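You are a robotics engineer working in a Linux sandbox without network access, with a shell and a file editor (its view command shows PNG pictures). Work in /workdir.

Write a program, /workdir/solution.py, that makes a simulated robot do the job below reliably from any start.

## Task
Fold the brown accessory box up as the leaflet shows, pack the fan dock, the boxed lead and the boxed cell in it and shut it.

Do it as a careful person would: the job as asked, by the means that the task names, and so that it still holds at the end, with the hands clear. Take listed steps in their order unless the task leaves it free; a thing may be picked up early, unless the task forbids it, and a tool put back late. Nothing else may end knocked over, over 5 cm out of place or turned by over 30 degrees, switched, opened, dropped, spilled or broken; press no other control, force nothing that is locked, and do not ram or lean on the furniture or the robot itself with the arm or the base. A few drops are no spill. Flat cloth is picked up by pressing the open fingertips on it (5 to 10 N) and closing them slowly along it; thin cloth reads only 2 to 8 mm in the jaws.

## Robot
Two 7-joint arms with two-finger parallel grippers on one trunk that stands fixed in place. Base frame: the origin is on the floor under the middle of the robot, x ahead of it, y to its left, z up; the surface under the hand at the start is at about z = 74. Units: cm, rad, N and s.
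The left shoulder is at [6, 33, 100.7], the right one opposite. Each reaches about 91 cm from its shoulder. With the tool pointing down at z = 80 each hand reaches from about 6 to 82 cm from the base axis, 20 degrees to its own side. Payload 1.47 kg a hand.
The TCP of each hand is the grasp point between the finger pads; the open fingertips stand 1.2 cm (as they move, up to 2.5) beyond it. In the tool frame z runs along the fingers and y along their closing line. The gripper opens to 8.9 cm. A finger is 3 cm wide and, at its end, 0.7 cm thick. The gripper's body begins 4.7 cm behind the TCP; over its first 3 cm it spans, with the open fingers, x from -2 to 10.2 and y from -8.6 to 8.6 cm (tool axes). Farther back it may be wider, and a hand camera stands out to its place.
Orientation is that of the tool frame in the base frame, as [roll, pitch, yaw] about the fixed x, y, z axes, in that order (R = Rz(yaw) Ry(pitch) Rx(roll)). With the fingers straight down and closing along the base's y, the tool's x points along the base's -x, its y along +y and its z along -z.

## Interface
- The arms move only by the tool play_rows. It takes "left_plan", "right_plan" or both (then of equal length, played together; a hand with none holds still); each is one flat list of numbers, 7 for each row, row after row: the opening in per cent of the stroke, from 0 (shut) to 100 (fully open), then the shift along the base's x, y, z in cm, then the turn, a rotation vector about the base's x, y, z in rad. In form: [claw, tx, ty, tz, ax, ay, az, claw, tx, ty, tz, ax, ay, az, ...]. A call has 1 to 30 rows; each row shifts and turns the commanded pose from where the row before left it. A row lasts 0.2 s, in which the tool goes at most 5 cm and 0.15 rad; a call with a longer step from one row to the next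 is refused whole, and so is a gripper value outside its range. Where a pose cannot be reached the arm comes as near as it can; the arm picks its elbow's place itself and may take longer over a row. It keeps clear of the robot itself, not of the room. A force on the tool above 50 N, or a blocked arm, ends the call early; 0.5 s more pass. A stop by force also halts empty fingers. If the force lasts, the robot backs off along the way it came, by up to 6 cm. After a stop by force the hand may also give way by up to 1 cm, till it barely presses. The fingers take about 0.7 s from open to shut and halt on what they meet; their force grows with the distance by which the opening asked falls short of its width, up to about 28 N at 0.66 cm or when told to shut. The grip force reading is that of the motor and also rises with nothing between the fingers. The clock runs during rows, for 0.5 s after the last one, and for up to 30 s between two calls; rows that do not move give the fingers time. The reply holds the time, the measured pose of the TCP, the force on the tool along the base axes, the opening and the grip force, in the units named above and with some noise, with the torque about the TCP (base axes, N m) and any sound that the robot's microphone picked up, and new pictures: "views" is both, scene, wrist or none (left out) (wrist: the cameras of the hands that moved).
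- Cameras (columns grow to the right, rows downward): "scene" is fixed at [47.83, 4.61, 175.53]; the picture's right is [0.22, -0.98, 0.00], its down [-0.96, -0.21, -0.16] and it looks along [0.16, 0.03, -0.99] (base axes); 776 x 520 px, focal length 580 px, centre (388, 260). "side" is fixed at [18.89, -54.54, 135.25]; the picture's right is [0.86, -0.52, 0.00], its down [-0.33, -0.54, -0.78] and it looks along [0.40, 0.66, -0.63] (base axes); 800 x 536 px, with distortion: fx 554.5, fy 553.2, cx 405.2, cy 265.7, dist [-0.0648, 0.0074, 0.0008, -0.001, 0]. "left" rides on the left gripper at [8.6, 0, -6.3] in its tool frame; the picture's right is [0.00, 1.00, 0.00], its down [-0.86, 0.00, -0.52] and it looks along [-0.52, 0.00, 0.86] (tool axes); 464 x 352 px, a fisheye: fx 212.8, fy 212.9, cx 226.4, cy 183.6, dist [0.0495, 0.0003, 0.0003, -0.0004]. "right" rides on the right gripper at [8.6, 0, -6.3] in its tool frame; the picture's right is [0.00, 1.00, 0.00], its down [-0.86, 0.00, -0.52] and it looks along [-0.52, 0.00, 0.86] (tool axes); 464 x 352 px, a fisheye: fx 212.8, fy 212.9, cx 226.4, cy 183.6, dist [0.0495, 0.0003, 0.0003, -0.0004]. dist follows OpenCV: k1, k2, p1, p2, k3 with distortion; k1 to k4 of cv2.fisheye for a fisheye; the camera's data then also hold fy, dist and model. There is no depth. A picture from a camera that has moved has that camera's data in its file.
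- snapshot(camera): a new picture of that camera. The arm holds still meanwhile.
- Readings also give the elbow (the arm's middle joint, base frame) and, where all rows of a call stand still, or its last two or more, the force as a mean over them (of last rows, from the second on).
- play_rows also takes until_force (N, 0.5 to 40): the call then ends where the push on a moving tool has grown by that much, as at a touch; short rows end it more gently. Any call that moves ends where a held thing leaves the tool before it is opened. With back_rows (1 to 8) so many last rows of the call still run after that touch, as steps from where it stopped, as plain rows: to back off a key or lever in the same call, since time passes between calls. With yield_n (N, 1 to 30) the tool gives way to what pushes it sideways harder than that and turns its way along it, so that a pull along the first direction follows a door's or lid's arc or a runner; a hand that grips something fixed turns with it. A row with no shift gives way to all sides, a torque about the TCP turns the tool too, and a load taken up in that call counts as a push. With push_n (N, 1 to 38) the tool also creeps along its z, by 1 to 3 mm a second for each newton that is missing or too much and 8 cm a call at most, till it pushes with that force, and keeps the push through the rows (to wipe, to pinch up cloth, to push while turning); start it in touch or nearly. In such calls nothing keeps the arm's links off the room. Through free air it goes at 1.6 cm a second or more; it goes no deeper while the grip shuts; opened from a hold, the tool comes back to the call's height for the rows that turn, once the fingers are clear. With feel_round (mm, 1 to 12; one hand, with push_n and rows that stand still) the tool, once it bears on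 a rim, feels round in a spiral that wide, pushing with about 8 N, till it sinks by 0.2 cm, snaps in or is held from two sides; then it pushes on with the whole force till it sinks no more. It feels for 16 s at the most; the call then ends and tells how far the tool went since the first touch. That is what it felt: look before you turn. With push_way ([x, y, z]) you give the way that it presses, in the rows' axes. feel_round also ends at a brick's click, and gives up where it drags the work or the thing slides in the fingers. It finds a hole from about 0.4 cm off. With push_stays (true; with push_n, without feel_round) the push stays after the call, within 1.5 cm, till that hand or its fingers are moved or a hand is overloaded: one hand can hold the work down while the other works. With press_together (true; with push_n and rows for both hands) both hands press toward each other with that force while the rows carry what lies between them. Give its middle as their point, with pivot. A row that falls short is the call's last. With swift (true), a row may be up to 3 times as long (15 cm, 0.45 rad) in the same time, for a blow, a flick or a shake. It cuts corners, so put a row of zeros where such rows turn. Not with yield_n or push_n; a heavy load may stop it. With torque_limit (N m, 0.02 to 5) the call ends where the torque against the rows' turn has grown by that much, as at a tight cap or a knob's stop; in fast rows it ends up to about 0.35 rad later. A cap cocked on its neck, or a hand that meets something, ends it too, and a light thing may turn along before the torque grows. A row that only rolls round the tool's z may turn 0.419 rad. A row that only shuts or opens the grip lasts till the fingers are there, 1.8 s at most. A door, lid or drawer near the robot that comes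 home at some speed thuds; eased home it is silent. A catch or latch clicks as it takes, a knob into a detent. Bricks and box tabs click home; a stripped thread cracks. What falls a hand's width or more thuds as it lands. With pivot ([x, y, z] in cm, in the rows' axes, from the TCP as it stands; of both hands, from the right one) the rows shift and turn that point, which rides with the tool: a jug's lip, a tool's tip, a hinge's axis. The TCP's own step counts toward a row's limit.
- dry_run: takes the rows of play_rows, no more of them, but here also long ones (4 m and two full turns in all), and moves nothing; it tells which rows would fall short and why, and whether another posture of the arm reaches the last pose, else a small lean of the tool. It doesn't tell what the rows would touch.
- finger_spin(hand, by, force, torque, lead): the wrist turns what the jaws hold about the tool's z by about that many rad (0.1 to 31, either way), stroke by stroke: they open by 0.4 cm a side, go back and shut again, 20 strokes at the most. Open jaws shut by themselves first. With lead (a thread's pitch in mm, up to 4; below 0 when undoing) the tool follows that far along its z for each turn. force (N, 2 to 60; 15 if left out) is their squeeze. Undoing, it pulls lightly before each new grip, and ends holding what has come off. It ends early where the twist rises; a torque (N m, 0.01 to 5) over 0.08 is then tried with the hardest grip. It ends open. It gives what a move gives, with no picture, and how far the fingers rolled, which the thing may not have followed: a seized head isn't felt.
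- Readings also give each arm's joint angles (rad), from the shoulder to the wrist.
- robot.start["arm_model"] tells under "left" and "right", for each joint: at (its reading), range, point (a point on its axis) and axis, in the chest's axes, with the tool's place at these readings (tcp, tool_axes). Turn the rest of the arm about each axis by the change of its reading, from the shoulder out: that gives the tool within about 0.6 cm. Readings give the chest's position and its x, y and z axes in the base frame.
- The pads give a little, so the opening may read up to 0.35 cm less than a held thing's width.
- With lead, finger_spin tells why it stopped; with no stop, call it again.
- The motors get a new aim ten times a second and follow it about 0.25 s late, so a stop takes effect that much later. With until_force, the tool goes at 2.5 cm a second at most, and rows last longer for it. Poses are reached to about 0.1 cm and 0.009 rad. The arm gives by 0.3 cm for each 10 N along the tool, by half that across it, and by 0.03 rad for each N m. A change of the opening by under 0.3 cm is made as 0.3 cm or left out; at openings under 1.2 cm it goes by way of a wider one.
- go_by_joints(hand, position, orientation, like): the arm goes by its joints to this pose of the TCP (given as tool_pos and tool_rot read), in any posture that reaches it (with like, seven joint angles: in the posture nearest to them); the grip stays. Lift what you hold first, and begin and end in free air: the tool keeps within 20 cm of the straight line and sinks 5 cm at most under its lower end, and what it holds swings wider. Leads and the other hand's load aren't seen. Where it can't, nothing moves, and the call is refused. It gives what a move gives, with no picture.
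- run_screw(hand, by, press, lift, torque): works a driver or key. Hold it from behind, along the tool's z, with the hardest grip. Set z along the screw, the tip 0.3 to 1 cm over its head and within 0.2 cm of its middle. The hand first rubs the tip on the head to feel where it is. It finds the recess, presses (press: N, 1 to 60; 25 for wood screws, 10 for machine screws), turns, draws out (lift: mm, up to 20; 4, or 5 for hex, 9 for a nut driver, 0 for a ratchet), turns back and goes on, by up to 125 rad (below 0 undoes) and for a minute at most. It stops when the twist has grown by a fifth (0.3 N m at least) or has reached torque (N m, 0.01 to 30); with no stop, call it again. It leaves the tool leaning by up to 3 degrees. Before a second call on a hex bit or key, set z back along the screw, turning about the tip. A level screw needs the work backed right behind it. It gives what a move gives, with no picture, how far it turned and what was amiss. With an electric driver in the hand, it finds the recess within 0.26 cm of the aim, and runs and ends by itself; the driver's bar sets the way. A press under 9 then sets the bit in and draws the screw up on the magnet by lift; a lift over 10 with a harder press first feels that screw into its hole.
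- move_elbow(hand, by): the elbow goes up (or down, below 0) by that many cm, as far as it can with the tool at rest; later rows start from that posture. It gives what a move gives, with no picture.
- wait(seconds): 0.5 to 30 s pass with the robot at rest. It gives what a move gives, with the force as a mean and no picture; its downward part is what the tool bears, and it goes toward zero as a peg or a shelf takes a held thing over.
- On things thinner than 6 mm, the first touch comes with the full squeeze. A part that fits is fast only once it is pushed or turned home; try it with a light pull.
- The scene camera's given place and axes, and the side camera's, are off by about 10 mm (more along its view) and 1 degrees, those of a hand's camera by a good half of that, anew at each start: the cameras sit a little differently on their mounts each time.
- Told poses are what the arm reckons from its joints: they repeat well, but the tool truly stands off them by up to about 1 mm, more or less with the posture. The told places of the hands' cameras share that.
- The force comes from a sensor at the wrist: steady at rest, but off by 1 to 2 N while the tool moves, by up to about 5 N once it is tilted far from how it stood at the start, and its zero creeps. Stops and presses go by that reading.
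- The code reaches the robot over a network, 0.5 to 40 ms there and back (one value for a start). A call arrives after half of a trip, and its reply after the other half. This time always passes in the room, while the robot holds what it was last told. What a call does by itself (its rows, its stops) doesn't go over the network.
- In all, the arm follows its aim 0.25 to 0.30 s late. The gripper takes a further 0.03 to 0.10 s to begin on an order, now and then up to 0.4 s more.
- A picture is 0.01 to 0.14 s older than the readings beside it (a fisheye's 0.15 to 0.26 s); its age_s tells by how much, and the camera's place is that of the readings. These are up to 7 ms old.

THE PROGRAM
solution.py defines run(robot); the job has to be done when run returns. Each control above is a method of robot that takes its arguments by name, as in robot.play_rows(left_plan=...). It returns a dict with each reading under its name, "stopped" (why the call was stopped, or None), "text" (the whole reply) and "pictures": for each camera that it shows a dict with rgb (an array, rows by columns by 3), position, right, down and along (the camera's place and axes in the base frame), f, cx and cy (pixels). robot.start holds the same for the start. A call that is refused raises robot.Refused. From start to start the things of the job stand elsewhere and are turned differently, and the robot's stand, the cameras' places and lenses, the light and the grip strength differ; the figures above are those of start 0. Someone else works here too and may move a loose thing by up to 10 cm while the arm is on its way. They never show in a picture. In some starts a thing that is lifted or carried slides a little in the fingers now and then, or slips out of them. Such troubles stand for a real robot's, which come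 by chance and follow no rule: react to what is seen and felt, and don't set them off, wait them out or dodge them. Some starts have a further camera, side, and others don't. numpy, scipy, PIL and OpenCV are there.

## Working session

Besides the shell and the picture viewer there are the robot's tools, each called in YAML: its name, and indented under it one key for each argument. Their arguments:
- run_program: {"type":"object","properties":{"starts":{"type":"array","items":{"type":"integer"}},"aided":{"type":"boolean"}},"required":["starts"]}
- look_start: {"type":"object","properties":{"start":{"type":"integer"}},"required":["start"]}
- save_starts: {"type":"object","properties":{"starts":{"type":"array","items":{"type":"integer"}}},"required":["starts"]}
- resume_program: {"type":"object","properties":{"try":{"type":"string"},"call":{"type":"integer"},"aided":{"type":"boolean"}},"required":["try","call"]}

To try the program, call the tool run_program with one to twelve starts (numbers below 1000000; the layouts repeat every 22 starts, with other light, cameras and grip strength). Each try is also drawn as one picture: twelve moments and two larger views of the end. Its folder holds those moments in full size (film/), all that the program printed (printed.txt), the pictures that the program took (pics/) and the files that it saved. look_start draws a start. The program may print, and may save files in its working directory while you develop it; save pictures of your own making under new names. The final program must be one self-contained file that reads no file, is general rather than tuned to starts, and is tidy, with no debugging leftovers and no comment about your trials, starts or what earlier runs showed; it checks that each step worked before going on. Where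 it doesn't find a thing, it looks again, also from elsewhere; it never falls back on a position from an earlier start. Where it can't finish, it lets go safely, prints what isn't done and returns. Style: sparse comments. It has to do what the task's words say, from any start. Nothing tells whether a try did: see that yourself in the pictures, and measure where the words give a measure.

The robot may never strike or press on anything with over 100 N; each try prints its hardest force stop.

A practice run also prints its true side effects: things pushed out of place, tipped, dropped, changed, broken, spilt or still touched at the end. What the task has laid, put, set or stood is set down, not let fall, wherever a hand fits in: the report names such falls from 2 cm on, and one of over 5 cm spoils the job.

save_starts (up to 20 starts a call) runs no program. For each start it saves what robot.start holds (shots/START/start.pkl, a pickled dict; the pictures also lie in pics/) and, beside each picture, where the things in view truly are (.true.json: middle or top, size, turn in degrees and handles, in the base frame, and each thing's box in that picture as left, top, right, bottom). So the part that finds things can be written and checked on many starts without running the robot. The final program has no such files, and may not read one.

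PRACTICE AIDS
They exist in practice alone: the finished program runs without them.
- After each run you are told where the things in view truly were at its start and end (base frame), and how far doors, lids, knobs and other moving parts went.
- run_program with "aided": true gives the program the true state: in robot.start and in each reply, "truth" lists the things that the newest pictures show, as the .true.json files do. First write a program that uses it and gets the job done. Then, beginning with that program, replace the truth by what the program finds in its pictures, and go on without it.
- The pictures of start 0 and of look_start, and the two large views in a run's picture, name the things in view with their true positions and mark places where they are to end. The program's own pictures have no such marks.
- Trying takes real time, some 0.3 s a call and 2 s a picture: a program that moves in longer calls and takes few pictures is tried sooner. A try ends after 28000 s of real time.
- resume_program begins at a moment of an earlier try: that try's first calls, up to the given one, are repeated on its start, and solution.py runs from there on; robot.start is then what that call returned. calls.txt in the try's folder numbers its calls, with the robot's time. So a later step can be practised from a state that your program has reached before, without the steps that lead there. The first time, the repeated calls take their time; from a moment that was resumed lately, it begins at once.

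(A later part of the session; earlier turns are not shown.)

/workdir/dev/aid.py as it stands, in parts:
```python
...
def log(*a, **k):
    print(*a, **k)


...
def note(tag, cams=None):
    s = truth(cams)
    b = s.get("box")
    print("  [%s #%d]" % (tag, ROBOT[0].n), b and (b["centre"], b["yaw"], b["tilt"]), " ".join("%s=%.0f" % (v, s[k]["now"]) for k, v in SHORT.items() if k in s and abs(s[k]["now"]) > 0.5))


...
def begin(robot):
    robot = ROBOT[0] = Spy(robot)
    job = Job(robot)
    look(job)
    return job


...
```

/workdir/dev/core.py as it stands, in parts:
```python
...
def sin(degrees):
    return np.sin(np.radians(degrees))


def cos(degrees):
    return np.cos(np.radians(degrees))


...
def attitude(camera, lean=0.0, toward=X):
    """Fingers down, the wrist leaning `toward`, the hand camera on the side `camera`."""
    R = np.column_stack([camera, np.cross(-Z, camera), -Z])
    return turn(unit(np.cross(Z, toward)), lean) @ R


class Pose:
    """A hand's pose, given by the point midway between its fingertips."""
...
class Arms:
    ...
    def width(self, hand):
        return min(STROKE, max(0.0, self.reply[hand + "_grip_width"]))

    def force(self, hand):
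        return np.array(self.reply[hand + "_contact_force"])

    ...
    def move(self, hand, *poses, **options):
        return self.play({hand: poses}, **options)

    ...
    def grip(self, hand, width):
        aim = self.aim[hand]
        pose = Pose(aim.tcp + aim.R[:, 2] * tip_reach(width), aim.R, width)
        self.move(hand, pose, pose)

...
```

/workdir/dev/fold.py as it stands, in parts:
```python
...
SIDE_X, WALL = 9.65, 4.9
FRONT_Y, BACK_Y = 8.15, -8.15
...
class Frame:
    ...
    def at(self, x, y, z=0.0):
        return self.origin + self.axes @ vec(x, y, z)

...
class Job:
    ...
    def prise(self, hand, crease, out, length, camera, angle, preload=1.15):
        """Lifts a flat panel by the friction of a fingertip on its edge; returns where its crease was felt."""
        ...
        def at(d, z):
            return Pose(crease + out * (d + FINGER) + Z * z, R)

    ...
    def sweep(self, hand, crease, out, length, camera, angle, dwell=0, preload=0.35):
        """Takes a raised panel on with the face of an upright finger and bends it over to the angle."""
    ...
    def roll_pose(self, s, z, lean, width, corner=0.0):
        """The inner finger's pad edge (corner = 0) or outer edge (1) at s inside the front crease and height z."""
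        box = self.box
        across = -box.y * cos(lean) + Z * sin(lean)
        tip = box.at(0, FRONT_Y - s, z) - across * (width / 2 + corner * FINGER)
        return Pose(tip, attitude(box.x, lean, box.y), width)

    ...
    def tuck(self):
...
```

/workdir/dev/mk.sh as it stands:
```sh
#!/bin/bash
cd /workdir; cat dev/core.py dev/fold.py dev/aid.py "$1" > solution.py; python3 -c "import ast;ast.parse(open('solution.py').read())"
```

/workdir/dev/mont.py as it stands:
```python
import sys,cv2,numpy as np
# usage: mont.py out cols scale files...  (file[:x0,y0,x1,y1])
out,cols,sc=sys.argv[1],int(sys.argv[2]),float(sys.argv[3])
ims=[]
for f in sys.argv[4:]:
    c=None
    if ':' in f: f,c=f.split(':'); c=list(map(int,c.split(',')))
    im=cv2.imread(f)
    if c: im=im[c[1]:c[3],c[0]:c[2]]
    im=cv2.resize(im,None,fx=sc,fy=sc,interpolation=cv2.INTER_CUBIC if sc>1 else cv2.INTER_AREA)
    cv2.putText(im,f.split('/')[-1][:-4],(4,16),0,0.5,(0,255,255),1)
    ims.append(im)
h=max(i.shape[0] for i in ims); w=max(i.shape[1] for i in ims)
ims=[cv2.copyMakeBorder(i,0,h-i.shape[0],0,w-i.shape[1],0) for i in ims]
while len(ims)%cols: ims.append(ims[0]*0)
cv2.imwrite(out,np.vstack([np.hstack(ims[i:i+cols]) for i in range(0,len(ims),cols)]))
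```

resume_program:
  try: "032_start15"
  call: 173
  aided: true

```text
start 15: the program ran to its end; ended at 265 s after 37 calls; force stops 0; side effects: ac box is still touched; ac box inner is still touched; picture: runs/034_start15/film.png
truly, at the start (base frame, cm): brown accessory box middle [50.4, 3.4, 74.1], turned -179.0 degrees; fan dock middle [59.9, 38.9, 75.0], turned -147.0 degrees; brown accessory box inside top [50.4, 3.2, 74.3], turned -179.0 degrees; boxed lead middle [33.5, 31.4, 74.9], turned 109.0 degrees; boxed cell middle [57.9, -45.1, 75.0], turned -151.0 degrees; brown accessory box inner wall middle [50.2, 19.5, 74.1], turned to -0.0 degrees (shut 90.0, open 0.0); brown accessory box right lid wing middle [39.6, -17.8, 74.1], turned to 0.0 degrees (shut 90.0, open 0.0); brown accessory box wall top middle [50.3, 16.8, 74.1], turned to -0.0 degrees (shut 90.0, open 0.0); brown accessory box lid middle [50.6, -17.4, 74.1], turned to 0.0 degrees (shut 90.0, open 0.0); brown accessory box right back ear middle [38.4, -7.3, 74.1], turned to 0.0 degrees (shut 90.0, open 0.0); brown accessory box back wall middle [50.5, -7.3, 74.1], turned to -0.0 degrees (shut 90.0, open 0.0); brown accessory box front wall middle [50.3, 14.0, 74.1], turned to -0.0 degrees (shut 90.0, open 0.0); brown accessory box right front ear middle [38.2, 14.0, 74.1], turned to -0.0 degrees (shut 90.0, open 0.0); brown accessory box lid flap middle [50.7, -27.0, 74.1], turned to 0.0 degrees (shut 90.0, open 0.0); brown accessory box left lid wing middle [61.7, -17.5, 74.1], turned to 0.0 degrees (shut 90.0, open 0.0); brown accessory box right side middle [38.3, 3.2, 74.1], turned to 0.0 degrees (shut 90.0, open 0.0)
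truly, at the end (base frame, cm): brown accessory box middle [51.4, 4.0, 74.1], turned -179.0 degrees; fan dock middle [59.9, 38.9, 75.0], turned -147.0 degrees; brown accessory box inside top [51.4, 3.8, 74.3], turned -179.0 degrees; boxed lead middle [33.5, 31.4, 74.9], turned 109.0 degrees; boxed cell middle [57.9, -45.1, 75.0], turned -151.0 degrees; brown accessory box inner wall middle [51.2, 14.3, 75.2], turned to 34.1 degrees (shut 90.0, open 0.0); brown accessory box front wall middle [51.2, 14.6, 74.2], turned to -0.0 degrees (shut 90.0, open 0.0); brown accessory box wall top middle [51.2, 16.8, 74.4], turned to 132.6 degrees (shut 90.0, open 0.0); brown accessory box left front ear middle [58.6, 11.7, 77.1], turned to 95.0 degrees (shut 90.0, open 0.0); brown accessory box right front ear middle [43.9, 11.5, 77.2], turned to 95.0 degrees (shut 90.0, open 0.0); brown accessory box back wall middle [51.5, -6.6, 74.2], turned to 0.3 degrees (shut 90.0, open 0.0); brown accessory box left back ear middle [59.0, -4.2, 77.1], turned to 79.2 degrees (shut 90.0, open 0.0); brown accessory box right back ear middle [43.9, -4.4, 77.1], turned to 79.8 degrees (shut 90.0, open 0.0); brown accessory box left side middle [61.5, 4.2, 76.6], turned to 78.1 degrees (shut 90.0, open 0.0); brown accessory box right side middle [41.2, 3.8, 76.5], turned to 77.0 degrees (shut 90.0, open 0.0); brown accessory box lid middle [51.7, -16.7, 74.2], turned to -0.3 degrees (shut 90.0, open 0.0)
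truly, parts that move: brown accessory box inner wall turns from 90 (shut) to 0 (open) degrees: -0 at the start, -0 to 43.7 on the way, 34.1 at the end; brown accessory box right lid wing turns from 90 (shut) to 0 (open) degrees: 0 at the start, 0 to 0 on the way, 0 at the end; brown accessory box wall top turns from 90 (shut) to 0 (open) degrees: -0 at the start, -0 to 134.9 on the way, 132.6 at the end; brown accessory box lid turns from 90 (shut) to 0 (open) degrees: 0 at the start, -0.3 to 0 on the way, -0.3 at the end; brown accessory box right back ear turns from 90 (shut) to 0 (open) degrees: 0 at the start, 0 to 79.8 on the way, 79.8 at the end; brown accessory box back wall turns from 90 (shut) to 0 (open) degrees: -0 at the start, -0 to 0.3 on the way, 0.3 at the end; brown accessory box front wall turns from 90 (shut) to 0 (open) degrees: -0 at the start, -0.2 to 16.9 on the way, -0 at the end; brown accessory box right front ear turns from 90 (shut) to 0 (open) degrees: -0 at the start, -0 to 97.7 on the way, 95 at the end
  [begin #4] ([51.3, 3.9, 74.1], -179.0, 0) nS=79 fS=80 nFE=81 fFE=82 nBE=80 fBE=79 FW=4 WT=61 IW=23
[-0.09 14.27  9.6 ]
 swept [-0.3  1.4  0.8]  [swept #9] ([51.3, 4.0, 74.1], -179.0, 0) nS=78 fS=79 nFE=83 fFE=83 nBE=80 fBE=79 FW=7 WT=105 IW=31
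  [front up #12] ([51.3, 4.0, 74.1], -179.0, 0) nS=78 fS=79 nFE=81 fFE=82 nBE=80 fBE=79 FW=2 WT=62 IW=23
  [backed #17] ([51.3, 4.0, 74.1], -179.0, 0) nS=78 fS=79 nFE=94 fFE=94 nBE=80 fBE=79 FW=5 WT=125 IW=35
3.9 6.2 5.72 [2.4 0.2 1.9]  [roll #19] ([51.3, 4.0, 74.1], -179.0, 0) nS=78 fS=79 nFE=94 fFE=94 nBE=80 fBE=79 FW=3 WT=127 IW=35
4.1 5.0 5.0 [0.6 1.1 2.3]  [roll #21] ([51.3, 4.0, 74.1], -179.0, 0) nS=78 fS=79 nFE=93 fFE=93 nBE=80 fBE=79 FW=3 WT=126 IW=35
3.86 3.7 4.39 [0.1 0.4 2.7]  [roll #23] ([51.4, 4.0, 74.1], -179.0, 0) nS=78 fS=79 nFE=94 fFE=94 nBE=80 fBE=79 FW=3 WT=127 IW=35
3.2 2.6 3.38 [ 0.1 -0.3  2.4]  [roll #25] ([51.4, 4.0, 74.1], -179.0, 0) nS=78 fS=79 nFE=94 fFE=94 nBE=80 fBE=79 FW=2 WT=128 IW=35
2.55 2.0 2.66 [-0.8  1.9  1.6]  [roll #27] ([51.4, 4.0, 74.1], -179.0, 0) nS=77 fS=78 nFE=95 fFE=95 nBE=80 fBE=79 FW=3 WT=128 IW=35
1.74 1.6 1.87 [-0.5 -0.9  2.6]  [roll #29] ([51.4, 4.0, 74.1], -179.0, 0) nS=77 fS=78 nFE=97 fFE=97 nBE=80 fBE=79 FW=3 WT=133 IW=35
1.2 1.5 1.37 [-0.4 -1.2  2.1]  [roll #31] ([51.4, 4.0, 74.1], -179.0, 0) nS=77 fS=78 nFE=97 fFE=97 nBE=80 fBE=79 FW=2 WT=134 IW=35
squeeze 0.36 [0.7 0.5 1.6]
  [squeezed #34] ([51.4, 4.0, 74.1], -179.0, 0) nS=77 fS=78 nFE=98 fFE=98 nBE=80 fBE=79 FW=3 WT=135 IW=35
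  [opened #37] ([51.4, 4.0, 74.1], -179.0, 0) nS=77 fS=78 nFE=95 fFE=95 nBE=80 fBE=79 WT=133 IW=34
```

```bash
cd /workdir && cat > dev/m2.py <<'E'
def run(robot):
    j=begin(robot)
    box=j.box
    hand=j.front
    j.arms.move(hand,Pose(box.at(0,FRONT_Y+WALL+2.5,8),attitude(box.x)))
    crease,ok=j.prise(hand, box.at(0,FRONT_Y), box.y, WALL+0.3, box.x, 60, preload=1.3)
    note('released')
    j.sweep(hand, box.at(0,FRONT_Y), box.y, WALL + 0.3, box.x, 88, preload=0.9)
    note("front up")
    j.tuck()
E
dev/mk.sh dev/m2.py
```

```text
(no output)
```

resume_program:
  try: "032_start15"
  call: 173
  aided: true

```text
start 15: the program ran to its end; ended at 283 s after 48 calls; force stops 0; side effects: ac box is still touched; ac box front is still touched; ac box inner is still touched; picture: runs/035_start15/film.png
truly, at the start (base frame, cm): brown accessory box middle [50.4, 3.4, 74.1], turned -179.0 degrees; fan dock middle [59.9, 38.9, 75.0], turned -147.0 degrees; brown accessory box inside top [50.4, 3.2, 74.3], turned -179.0 degrees; boxed lead middle [33.5, 31.4, 74.9], turned 109.0 degrees; boxed cell middle [57.9, -45.1, 75.0], turned -151.0 degrees; brown accessory box inner wall middle [50.2, 19.5, 74.1], turned to -0.0 degrees (shut 90.0, open 0.0); brown accessory box right lid wing middle [39.6, -17.8, 74.1], turned to 0.0 degrees (shut 90.0, open 0.0); brown accessory box wall top middle [50.3, 16.8, 74.1], turned to -0.0 degrees (shut 90.0, open 0.0); brown accessory box lid middle [50.6, -17.4, 74.1], turned to 0.0 degrees (shut 90.0, open 0.0); brown accessory box right back ear middle [38.4, -7.3, 74.1], turned to 0.0 degrees (shut 90.0, open 0.0); brown accessory box back wall middle [50.5, -7.3, 74.1], turned to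 -0.0 degrees (shut 90.0, open 0.0); brown accessory box front wall middle [50.3, 14.0, 74.1], turned to -0.0 degrees (shut 90.0, open 0.0); brown accessory box right front ear middle [38.2, 14.0, 74.1], turned to -0.0 degrees (shut 90.0, open 0.0); brown accessory box lid flap middle [50.7, -27.0, 74.1], turned to 0.0 degrees (shut 90.0, open 0.0); brown accessory box left lid wing middle [61.7, -17.5, 74.1], turned to 0.0 degrees (shut 90.0, open 0.0); brown accessory box right side middle [38.3, 3.2, 74.1], turned to 0.0 degrees (shut 90.0, open 0.0)
truly, at the end (base frame, cm): brown accessory box middle [51.4, 4.1, 74.1], turned -179.0 degrees; fan dock middle [59.9, 38.9, 75.0], turned -147.0 degrees; brown accessory box inside top [51.4, 3.9, 74.3], turned -179.0 degrees; boxed lead middle [33.5, 31.4, 74.9], turned 109.0 degrees; boxed cell middle [57.9, -45.1, 75.0], turned -151.0 degrees; brown accessory box inner wall middle [51.3, 10.7, 78.0], turned to 115.0 degrees (shut 90.0, open 0.0); brown accessory box wall top middle [51.3, 12.5, 79.4], turned to 23.7 degrees (shut 90.0, open 0.0); brown accessory box front wall middle [51.3, 12.4, 76.6], turned to 85.5 degrees (shut 90.0, open 0.0); brown accessory box left front ear middle [57.9, 12.0, 76.5], turned to 89.4 degrees (shut 90.0, open 0.0); brown accessory box right front ear middle [44.6, 11.8, 76.5], turned to 89.4 degrees (shut 90.0, open 0.0); brown accessory box back wall middle [51.6, -6.6, 74.2], turned to 0.3 degrees (shut 90.0, open 0.0); brown accessory box left back ear middle [58.4, -4.1, 76.5], turned to 79.2 degrees (shut 90.0, open 0.0); brown accessory box right back ear middle [44.6, -4.4, 76.5], turned to 79.8 degrees (shut 90.0, open 0.0); brown accessory box left side middle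 [61.0, 4.2, 76.6], turned to 91.1 degrees (shut 90.0, open 0.0); brown accessory box right side middle [41.8, 3.9, 76.6], turned to 91.1 degrees (shut 90.0, open 0.0); brown accessory box lid middle [51.8, -16.7, 74.2], turned to -0.3 degrees (shut 90.0, open 0.0)
truly, parts that move: brown accessory box inner wall turns from 90 (shut) to 0 (open) degrees: -0 at the start, -0 to 115 on the way, 115 at the end; brown accessory box right lid wing turns from 90 (shut) to 0 (open) degrees: 0 at the start, 0 to 0 on the way, 0 at the end; brown accessory box wall top turns from 90 (shut) to 0 (open) degrees: -0 at the start, -0 to 94.9 on the way, 23.7 at the end; brown accessory box lid turns from 90 (shut) to 0 (open) degrees: 0 at the start, -0.3 to 0 on the way, -0.3 at the end; brown accessory box right back ear turns from 90 (shut) to 0 (open) degrees: 0 at the start, 0 to 79.8 on the way, 79.8 at the end; brown accessory box back wall turns from 90 (shut) to 0 (open) degrees: -0 at the start, -0 to 0.3 on the way, 0.3 at the end; brown accessory box front wall turns from 90 (shut) to 0 (open) degrees: -0 at the start, -0 to 92.2 on the way, 85.5 at the end; brown accessory box right front ear turns from 90 (shut) to 0 (open) degrees: -0 at the start, -0 to 107.4 on the way, 89.4 at the end
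   push 4.7 5.71 [-3.8 15.   7.2]
   push 4.41 5.67 [-4.5 17.8  8.2]
prise floor 0.07 felt 0.47 [-4.5 17.8  8.2]
 top [-0.7  6.5  4.3] [ 0.12 11.88  3.91]
  [prised #13] ([51.3, 4.0, 74.1], -179.0, 0) nS=79 fS=80 nFE=91 fFE=88 nBE=80 fBE=79 FW=57 WT=80 IW=21
  [released #16] ([51.3, 4.0, 74.1], -179.0, 0) nS=78 fS=80 nFE=81 fFE=82 nBE=80 fBE=79 FW=26 WT=62 IW=22
 swept [-1.4  3.8 -1.5]  [swept #20] ([51.4, 4.0, 74.1], -179.0, 0) nS=78 fS=79 nFE=107 fFE=105 nBE=80 fBE=79 FW=92 WT=49 IW=22
  [front up #23] ([51.4, 4.0, 74.1], -179.0, 0) nS=78 fS=80 nFE=81 fFE=82 nBE=80 fBE=79 FW=44 WT=49 IW=22
  [backed #28] ([51.4, 4.0, 74.1], -179.0, 0) nS=77 fS=78 nFE=88 fFE=87 nBE=80 fBE=79 FW=79 WT=49 IW=22
3.9 6.2 6.12 [-1.9  9.6  8.2]  [roll #30] ([51.4, 4.0, 74.1], -179.0, 0) nS=78 fS=78 nFE=84 fFE=84 nBE=80 fBE=79 FW=68 WT=62 IW=27
4.1 5.0 5.8 [-0.6  5.2  7.2]  [roll #32] ([51.4, 4.0, 74.1], -179.0, 0) nS=80 fS=80 nFE=92 fFE=92 nBE=80 fBE=79 FW=74 WT=55 IW=42
3.86 3.7 5.11 [-1.3  8.1  6.8]  [roll #34] ([51.4, 4.0, 74.1], -179.0, 0) nS=90 fS=90 nFE=88 fFE=88 nBE=80 fBE=79 FW=69 WT=74 IW=41
3.2 2.6 4.79 [-0.7  1.9  6.6]  [roll #36] ([51.4, 4.0, 74.1], -179.0, 0) nS=91 fS=91 nFE=92 fFE=92 nBE=80 fBE=79 FW=76 WT=54 IW=69
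2.55 2.0 4.46 [ 1.7 -0.2  3.5]  [roll #38] ([51.4, 4.0, 74.1], -179.0, 0) nS=91 fS=91 nFE=89 fFE=89 nBE=80 fBE=79 FW=81 WT=36 IW=95
1.74 1.6 4.28 [ 1.9 -5.   5.2]  [roll #40] ([51.4, 4.0, 74.1], -179.0, 0) nS=91 fS=91 nFE=89 fFE=89 nBE=80 fBE=79 FW=82 WT=32 IW=101
1.2 1.5 4.0 [  4.  -10.   -0.4]  [roll #42] ([51.4, 4.0, 74.1], -179.0, 0) nS=91 fS=91 nFE=89 fFE=89 nBE=80 fBE=79 FW=84 WT=25 IW=111
squeeze 3.89 [  3.9 -10.9  -0.3]
  [squeezed #45] ([51.4, 4.1, 74.1], -179.0, 0) nS=91 fS=91 nFE=89 fFE=89 nBE=80 fBE=79 FW=85 WT=24 IW=114
  [opened #48] ([51.4, 4.1, 74.1], -179.0, 0) nS=91 fS=91 nFE=89 fFE=89 nBE=80 fBE=79 FW=86 WT=24 IW=115
```

```bash
cd /workdir && ls runs/035_start15/pics | grep png | tr '\n' ' '; cd runs/035_start15/pics; python3 ../../../dev/mont.py ../../../tmp/a.png 3 1.2 $(ls *right.png | tail -9)
```

```text
206_right.png 207_left.png 208_right.png 219_left.png 220_right.png 222_left.png 223_right.png 226_left.png 227_right.png 229_left.png 230_right.png 231_left.png 232_right.png 236_right.png 238_right.png 240_right.png 242_right.png 244_right.png 246_right.png 248_right.png 250_right.png 252_left.png 253_right.png 255_left.png 256_right.png 
```

View /workdir/tmp/a.png

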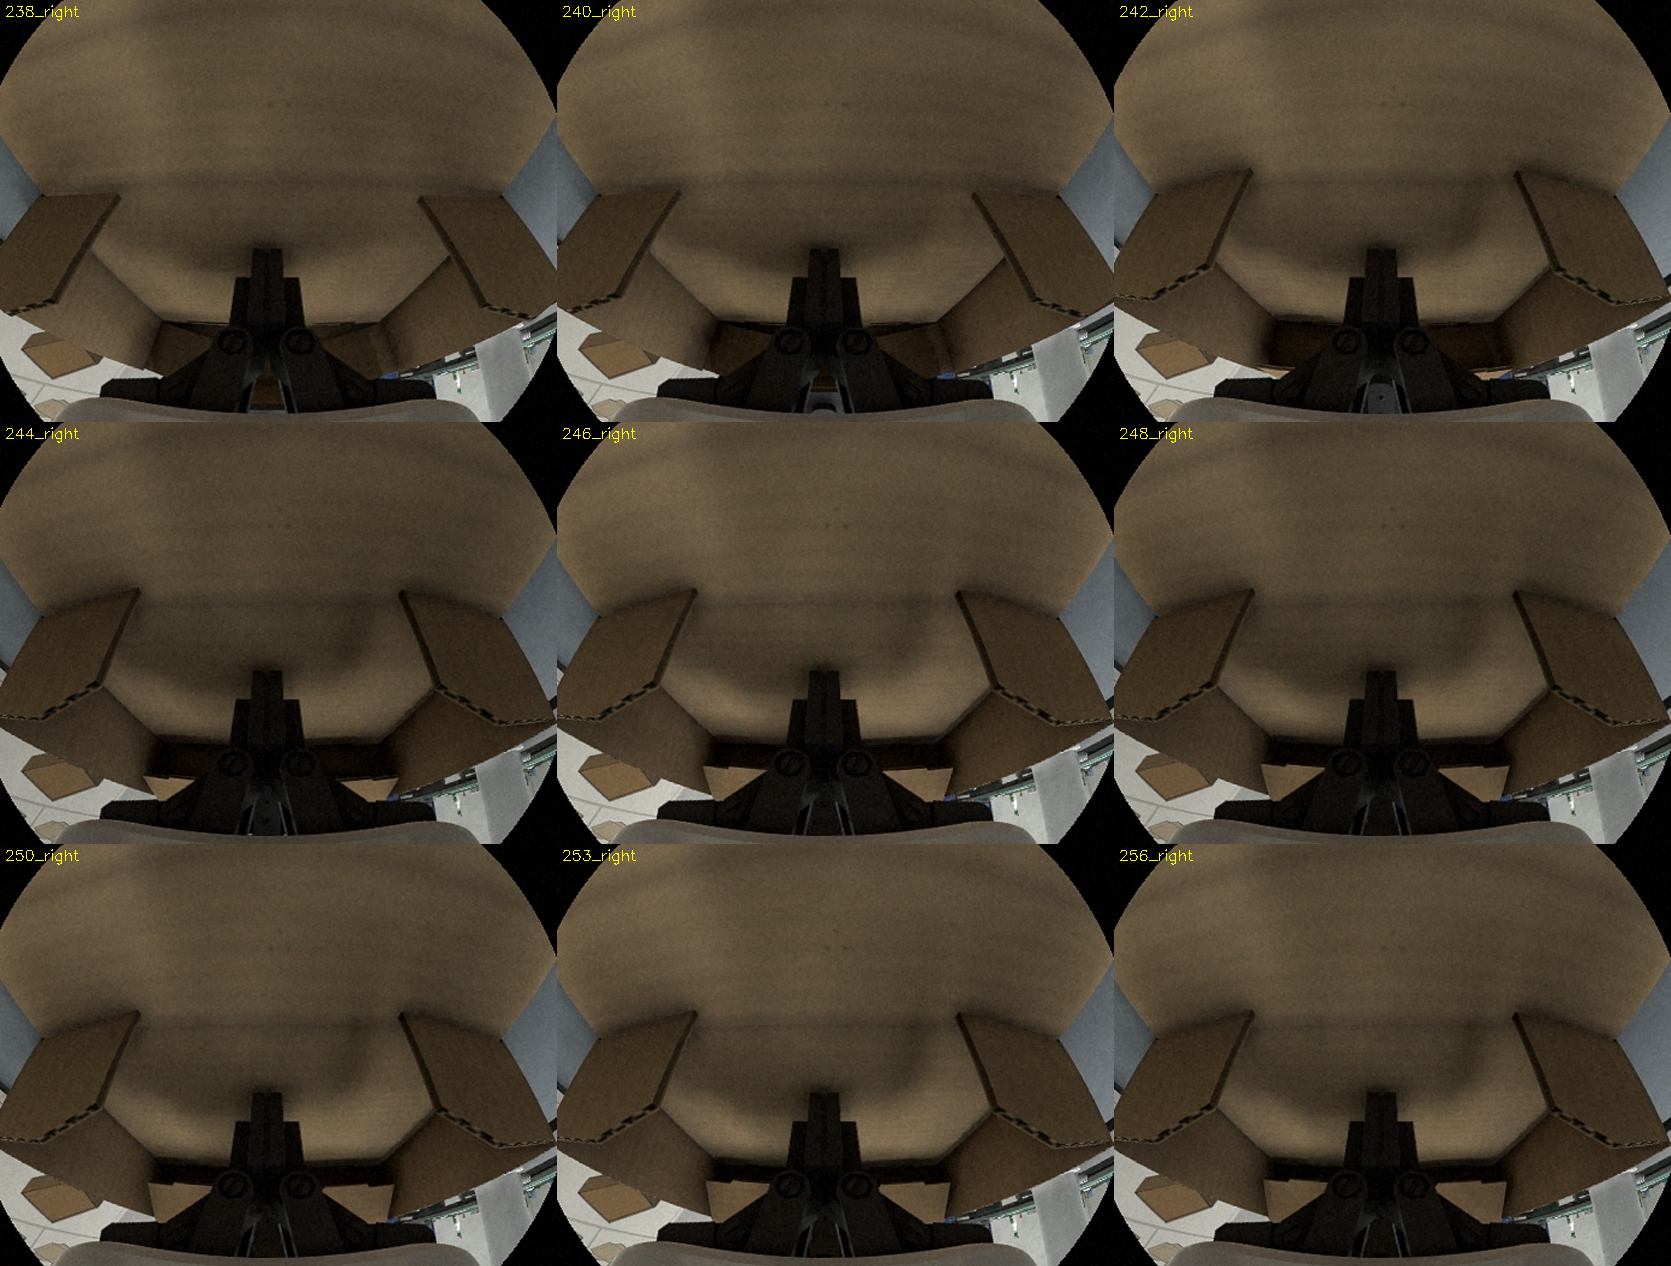

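View /workdir/runs/035_start15/film.png

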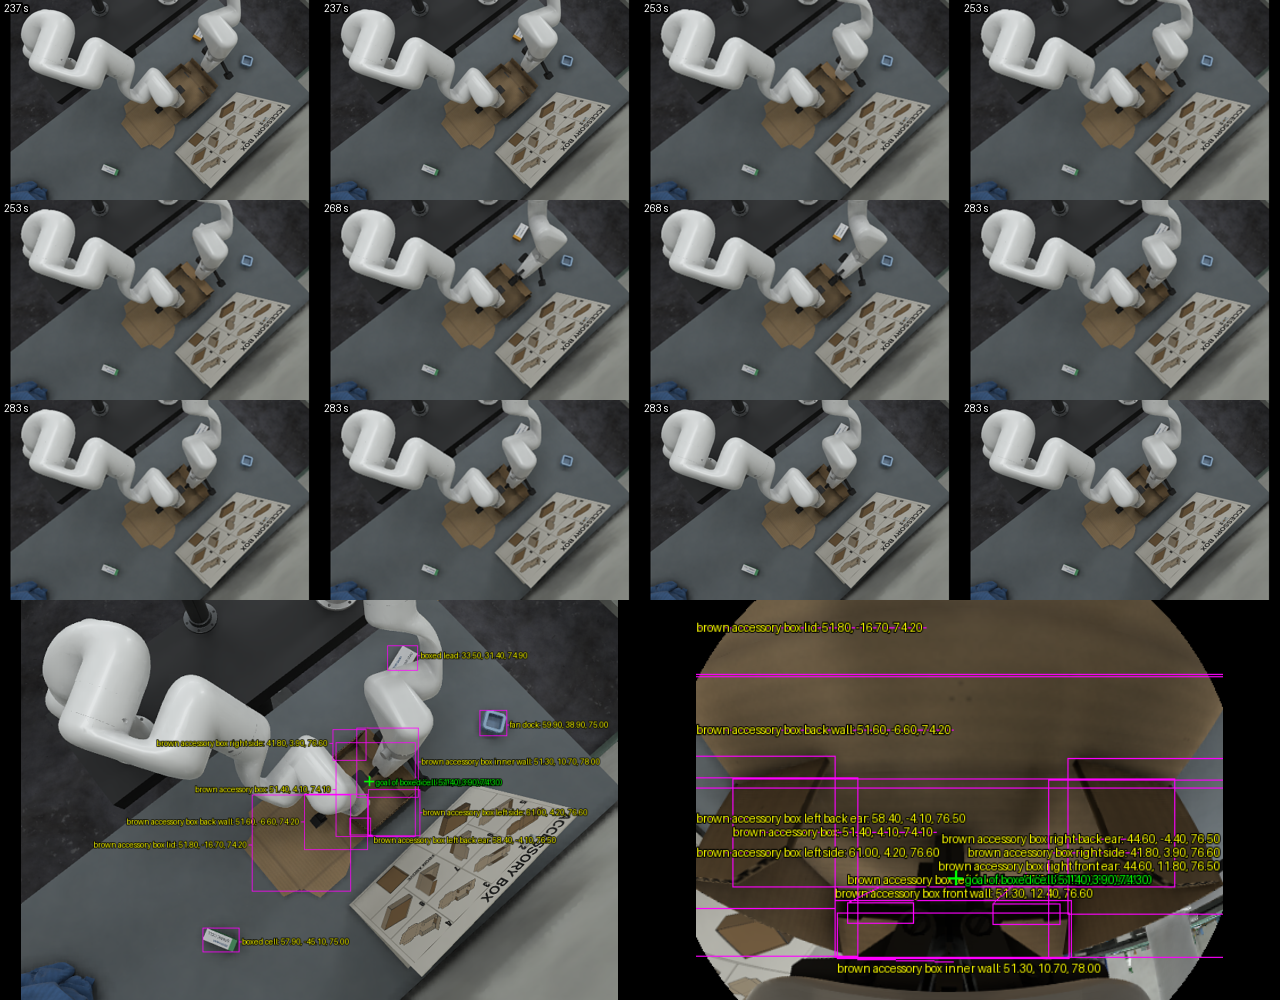

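```bash
cd /workdir && cat > dev/m2.py <<'E'
def jaws(j,s,z,zo,so=-0.15):
    lean=max(0,np.degrees(np.arctan2(z-zo,s-so)))
    return j.roll_pose(s,z,lean,(s-so)/cos(lean))
def run(robot):
    j=begin(robot)
    box=j.box; arms=j.arms
    hand=j.front
    def backing(s, z, width,lean=48):
        return j.roll_pose(s + width * cos(lean), z + width * sin(lean), lean, width)
    arms.move(hand, backing(-8, 6, 8.8), backing(-5.5, 2.6, 8.8))
    arms.move(hand, backing(-2.6, 2.6, 8.8), backing(-1.4,3.5,8.8), backing(0.05, 3.8, 8.8), step=0.5)
    log(arms.force(hand),end='');note("backed", ["right"])
    for s,z,zo in [(3.7,8.7,3.8),(3.7,6.8,3.8),(4.1,5.2,3.7),(4.1,4.3,3.5),(3.8,3.45,3.2),(3.3,2.7,2.7),(2.6,2.1,2.1),(1.8,1.7,1.7),(1.2,1.5,1.5)]:
        arms.move(hand, jaws(j,s,z,zo,0.05), step=0.4, swing=0.07)
        log(s, z, arms.width(hand), arms.force(hand), end="")
        note("roll", ["right"])
    arms.move(hand, j.roll_pose(0.55, 1.5, 0, 0.4), step=0.2)
    log("squeeze", arms.width(hand), arms.force(hand)); note("squeezed")
    arms.grip(hand, 3.0)
    note("opened")
E
dev/mk.sh dev/m2.py
```

```text
(no output)
```

resume_program:
  try: "035_start15"
  call: 196
  aided: true

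```text
start 15: the program ran to its end; ended at 288 s after 31 calls; force stops 0; side effects: ac box is still touched; ac box inner is still touched; picture: runs/036_start15/film.png
truly, at the start (base frame, cm): brown accessory box middle [50.4, 3.4, 74.1], turned -179.0 degrees; fan dock middle [59.9, 38.9, 75.0], turned -147.0 degrees; brown accessory box inside top [50.4, 3.2, 74.3], turned -179.0 degrees; boxed lead middle [33.5, 31.4, 74.9], turned 109.0 degrees; boxed cell middle [57.9, -45.1, 75.0], turned -151.0 degrees; brown accessory box inner wall middle [50.2, 19.5, 74.1], turned to -0.0 degrees (shut 90.0, open 0.0); brown accessory box right lid wing middle [39.6, -17.8, 74.1], turned to 0.0 degrees (shut 90.0, open 0.0); brown accessory box wall top middle [50.3, 16.8, 74.1], turned to -0.0 degrees (shut 90.0, open 0.0); brown accessory box lid middle [50.6, -17.4, 74.1], turned to 0.0 degrees (shut 90.0, open 0.0); brown accessory box right back ear middle [38.4, -7.3, 74.1], turned to 0.0 degrees (shut 90.0, open 0.0); brown accessory box back wall middle [50.5, -7.3, 74.1], turned to -0.0 degrees (shut 90.0, open 0.0); brown accessory box front wall middle [50.3, 14.0, 74.1], turned to -0.0 degrees (shut 90.0, open 0.0); brown accessory box right front ear middle [38.2, 14.0, 74.1], turned to -0.0 degrees (shut 90.0, open 0.0); brown accessory box lid flap middle [50.7, -27.0, 74.1], turned to 0.0 degrees (shut 90.0, open 0.0); brown accessory box left lid wing middle [61.7, -17.5, 74.1], turned to 0.0 degrees (shut 90.0, open 0.0); brown accessory box right side middle [38.3, 3.2, 74.1], turned to 0.0 degrees (shut 90.0, open 0.0)
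truly, at the end (base frame, cm): brown accessory box middle [51.4, 4.0, 74.1], turned -179.0 degrees; fan dock middle [59.9, 38.9, 75.0], turned -147.0 degrees; brown accessory box inside top [51.4, 3.8, 74.3], turned -179.0 degrees; boxed lead middle [33.5, 31.4, 74.9], turned 109.0 degrees; boxed cell middle [57.9, -45.1, 75.0], turned -151.0 degrees; brown accessory box wall top middle [51.3, 12.0, 79.0], turned to 96.2 degrees (shut 90.0, open 0.0); brown accessory box inner wall middle [51.3, 10.1, 77.1], turned to 47.1 degrees (shut 90.0, open 0.0); brown accessory box front wall middle [51.3, 12.2, 76.6], turned to 88.3 degrees (shut 90.0, open 0.0); brown accessory box left front ear middle [58.0, 12.0, 76.6], turned to 89.5 degrees (shut 90.0, open 0.0); brown accessory box right front ear middle [44.6, 11.8, 76.6], turned to 89.5 degrees (shut 90.0, open 0.0); brown accessory box back wall middle [51.6, -6.6, 74.2], turned to 0.3 degrees (shut 90.0, open 0.0); brown accessory box left back ear middle [58.5, -4.2, 76.6], turned to 79.2 degrees (shut 90.0, open 0.0); brown accessory box right back ear middle [44.6, -4.4, 76.6], turned to 79.8 degrees (shut 90.0, open 0.0); brown accessory box left side middle [61.1, 4.2, 76.6], turned to 89.9 degrees (shut 90.0, open 0.0); brown accessory box right side middle [41.8, 3.9, 76.6], turned to 89.9 degrees (shut 90.0, open 0.0); brown accessory box lid middle [51.7, -16.7, 74.2], turned to -0.3 degrees (shut 90.0, open 0.0)
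truly, parts that move: brown accessory box inner wall turns from 90 (shut) to 0 (open) degrees: -0 at the start, -0 to 60.2 on the way, 47.1 at the end; brown accessory box right lid wing turns from 90 (shut) to 0 (open) degrees: 0 at the start, 0 to 0 on the way, 0 at the end; brown accessory box wall top turns from 90 (shut) to 0 (open) degrees: -0 at the start, -0 to 98 on the way, 96.2 at the end; brown accessory box lid turns from 90 (shut) to 0 (open) degrees: 0 at the start, -0.3 to 0 on the way, -0.3 at the end; brown accessory box right back ear turns from 90 (shut) to 0 (open) degrees: 0 at the start, 0 to 79.8 on the way, 79.8 at the end; brown accessory box back wall turns from 90 (shut) to 0 (open) degrees: -0 at the start, -0 to 0.3 on the way, 0.3 at the end; brown accessory box front wall turns from 90 (shut) to 0 (open) degrees: -0 at the start, -0 to 92.2 on the way, 88.3 at the end; brown accessory box right front ear turns from 90 (shut) to 0 (open) degrees: -0 at the start, -0 to 107.4 on the way, 89.5 at the end
[ 1.5  4.9 -0.6]  [backed #5] ([51.4, 4.0, 74.1], -179.0, 0) nS=77 fS=78 nFE=98 fFE=96 nBE=80 fBE=79 FW=86 WT=49 IW=21
3.7 8.7 6.16 [0.9 3.7 1.5]  [roll #7] ([51.4, 4.0, 74.1], -179.0, 0) nS=79 fS=80 nFE=100 fFE=98 nBE=80 fBE=79 FW=90 WT=47 IW=21
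3.7 6.8 4.68 [ 2.6  3.  -0.4]  [roll #9] ([51.4, 4.0, 74.1], -179.0, 0) nS=79 fS=80 nFE=99 fFE=98 nBE=80 fBE=79 FW=89 WT=48 IW=22
4.1 5.2 4.36 [-0.5  3.6  4.1]  [roll #11] ([51.4, 4.0, 74.1], -179.0, 0) nS=83 fS=83 nFE=104 fFE=102 nBE=80 fBE=79 FW=92 WT=54 IW=33
4.1 4.3 4.46 [0.8 1.7 6. ]  [roll #13] ([51.4, 4.0, 74.1], -179.0, 0) nS=86 fS=86 nFE=102 fFE=101 nBE=80 fBE=79 FW=91 WT=60 IW=38
NOTE play_rows ['stopped in row 2 (left hand): the held thing left the tool; the commanded pose is now the measured one']
3.8 3.45 3.74 [2.3 2.9 4. ]  [roll #16] ([51.4, 4.0, 74.1], -179.0, 0) nS=88 fS=88 nFE=94 fFE=94 nBE=80 fBE=79 FW=91 WT=78 IW=38
NOTE play_rows ['stopped in row 2 (left hand): the held thing left the tool; the commanded pose is now the measured one']
3.3 2.7 3.38 [2.  3.7 3.9]  [roll #19] ([51.4, 4.0, 74.1], -179.0, 0) nS=90 fS=90 nFE=93 fFE=93 nBE=80 fBE=79 FW=91 WT=92 IW=38
2.6 2.1 2.52 [-0.8  5.4  9.4]  [roll #21] ([51.4, 4.0, 74.1], -179.0, 0) nS=90 fS=90 nFE=92 fFE=92 nBE=80 fBE=79 FW=91 WT=97 IW=47
1.8 1.7 2.05 [-3.4  5.1 12.4]  [roll #23] ([51.4, 4.0, 74.1], -179.0, 0) nS=90 fS=90 nFE=91 fFE=91 nBE=80 fBE=79 FW=90 WT=98 IW=58
1.2 1.5 2.05 [-4.   2.4 15. ]  [roll #25] ([51.4, 4.0, 74.1], -179.0, 0) nS=90 fS=90 nFE=90 fFE=90 nBE=80 fBE=79 FW=90 WT=98 IW=59
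squeeze 2.02 [-3.  -1.2 14.4]
  [squeezed #28] ([51.4, 4.0, 74.1], -179.0, 0) nS=90 fS=90 nFE=90 fFE=90 nBE=80 fBE=79 FW=90 WT=97 IW=60
  [opened #31] ([51.4, 4.0, 74.1], -179.0, 0) nS=90 fS=90 nFE=90 fFE=90 nBE=80 fBE=79 FW=88 WT=96 IW=47
```

```bash
cd /workdir/runs/036_start15/pics; ls *left.png; tail -12 ../calls.txt; python3 ../../../dev/mont.py ../../../tmp/a.png 2 1.8 $(ls *left.png | tail -2) $(ls *right.png | tail -2)
```

```text
232_left.png
260_left.png
263_left.png
216 281.3 s play_rows
217 281.4 s snapshot
218 283.0 s play_rows
219 283.0 s snapshot
220 284.4 s play_rows
221 284.4 s snapshot
222 285.4 s play_rows
223 285.5 s snapshot
224 285.5 s snapshot
225 287.6 s play_rows
226 287.6 s snapshot
227 287.6 s snapshot
```

View /workdir/tmp/a.png

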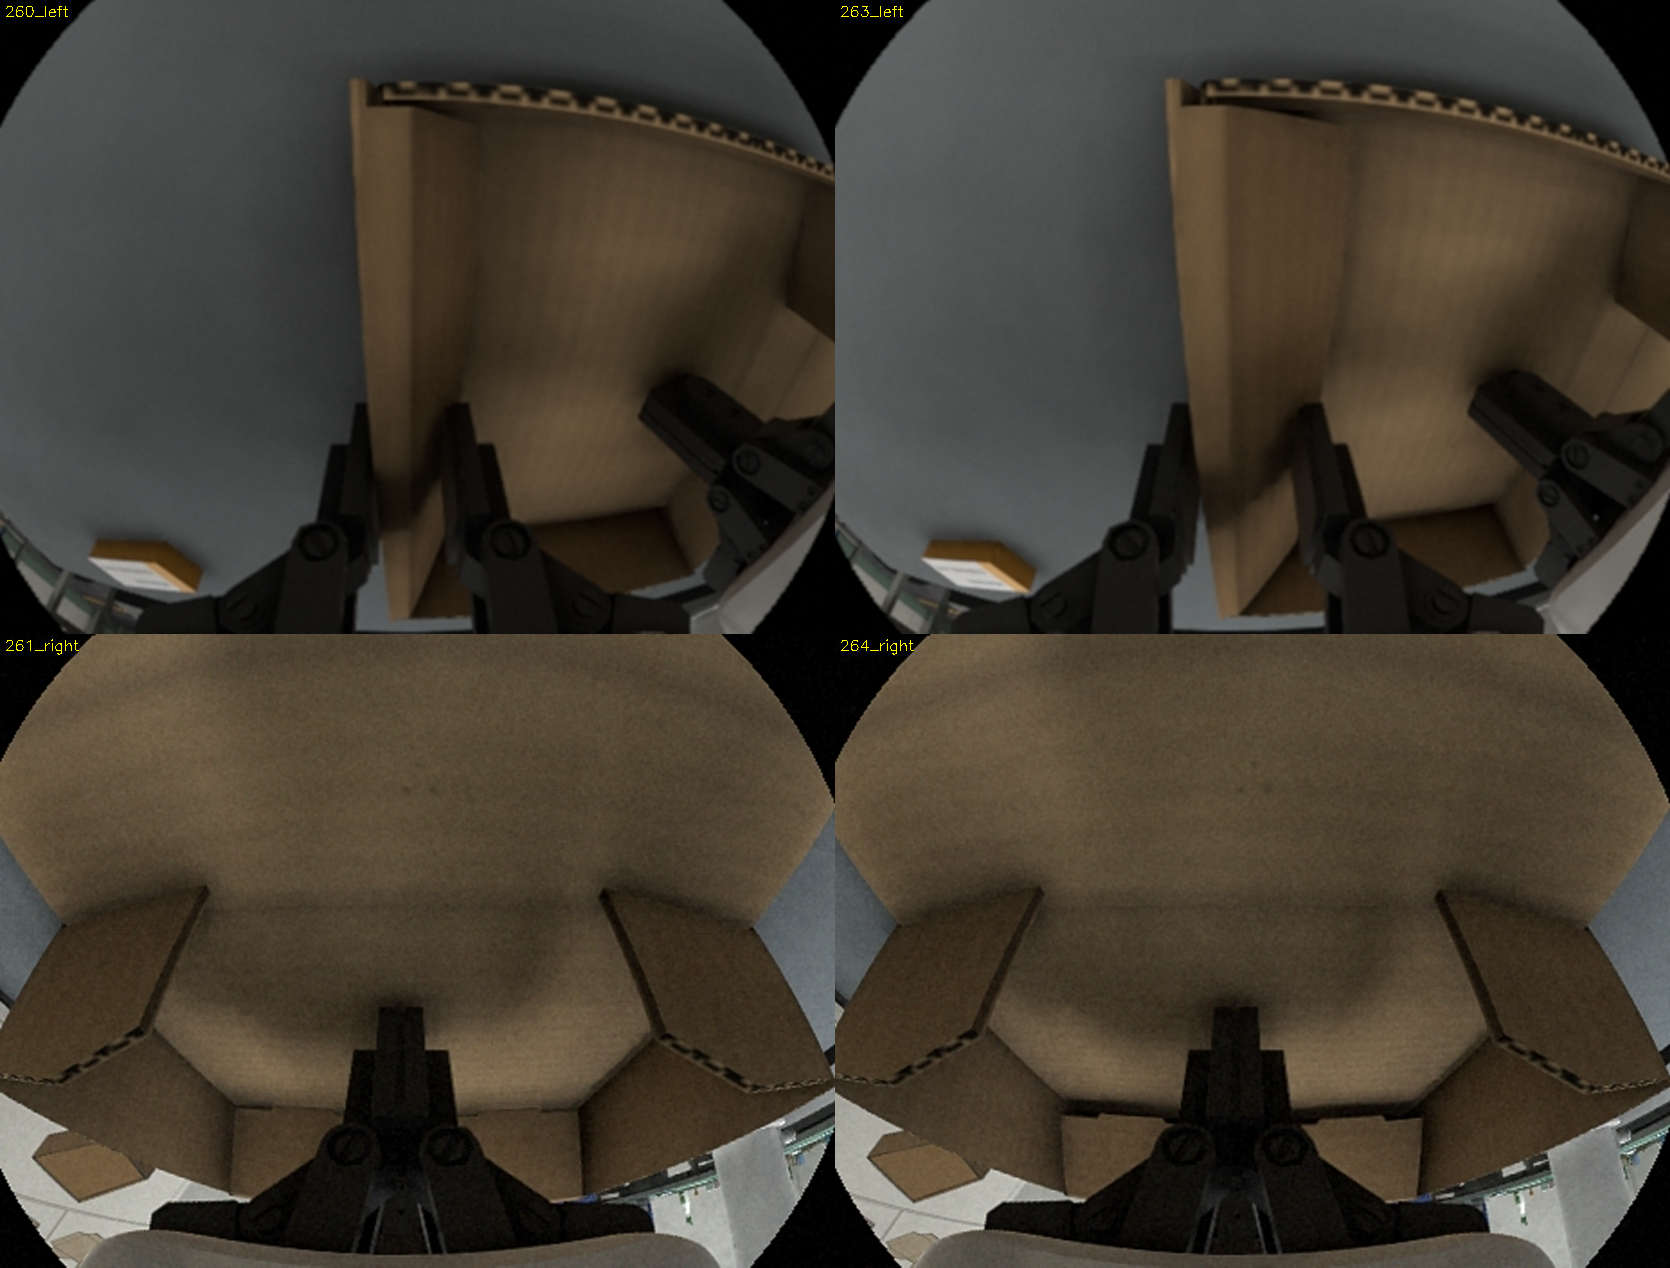

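```bash
cd /workdir && cat > dev/m2.py <<'E'
def run(robot):
    j=begin(robot)
    box=j.box; arms=j.arms
    hand=j.front
    arms.move(hand, j.roll_pose(3.0, 1.2, 0, 3.0), step=0.4)
    arms.move(hand, j.roll_pose(2.3, 1.1, 0, 2.3), step=0.4)
    for s,z in [(2.0,1.15),(1.7,1.35),(1.4,1.55),(1.1,1.75),(0.8,1.9)]:
        arms.move(hand, j.roll_pose(s, z, 0, s), step=0.2)
        log(s, z, arms.width(hand), arms.force(hand), end="")
        note("roll", ["right"])
    arms.move(hand, j.roll_pose(0.55, 1.9, 0, 0.4), step=0.2)
    log("squeeze", arms.width(hand), arms.force(hand)); note("squeezed")
    for z in (1.5,1.1,0.7):
        arms.move(hand, j.roll_pose(0.55, z, 0, 0.4), step=0.2)
        log(z, arms.width(hand), arms.force(hand), end="")
        note("down", ["right"])
    arms.grip(hand, 3.0)
    note("opened")
E
dev/mk.sh dev/m2.py
```

```text
(no output)
```

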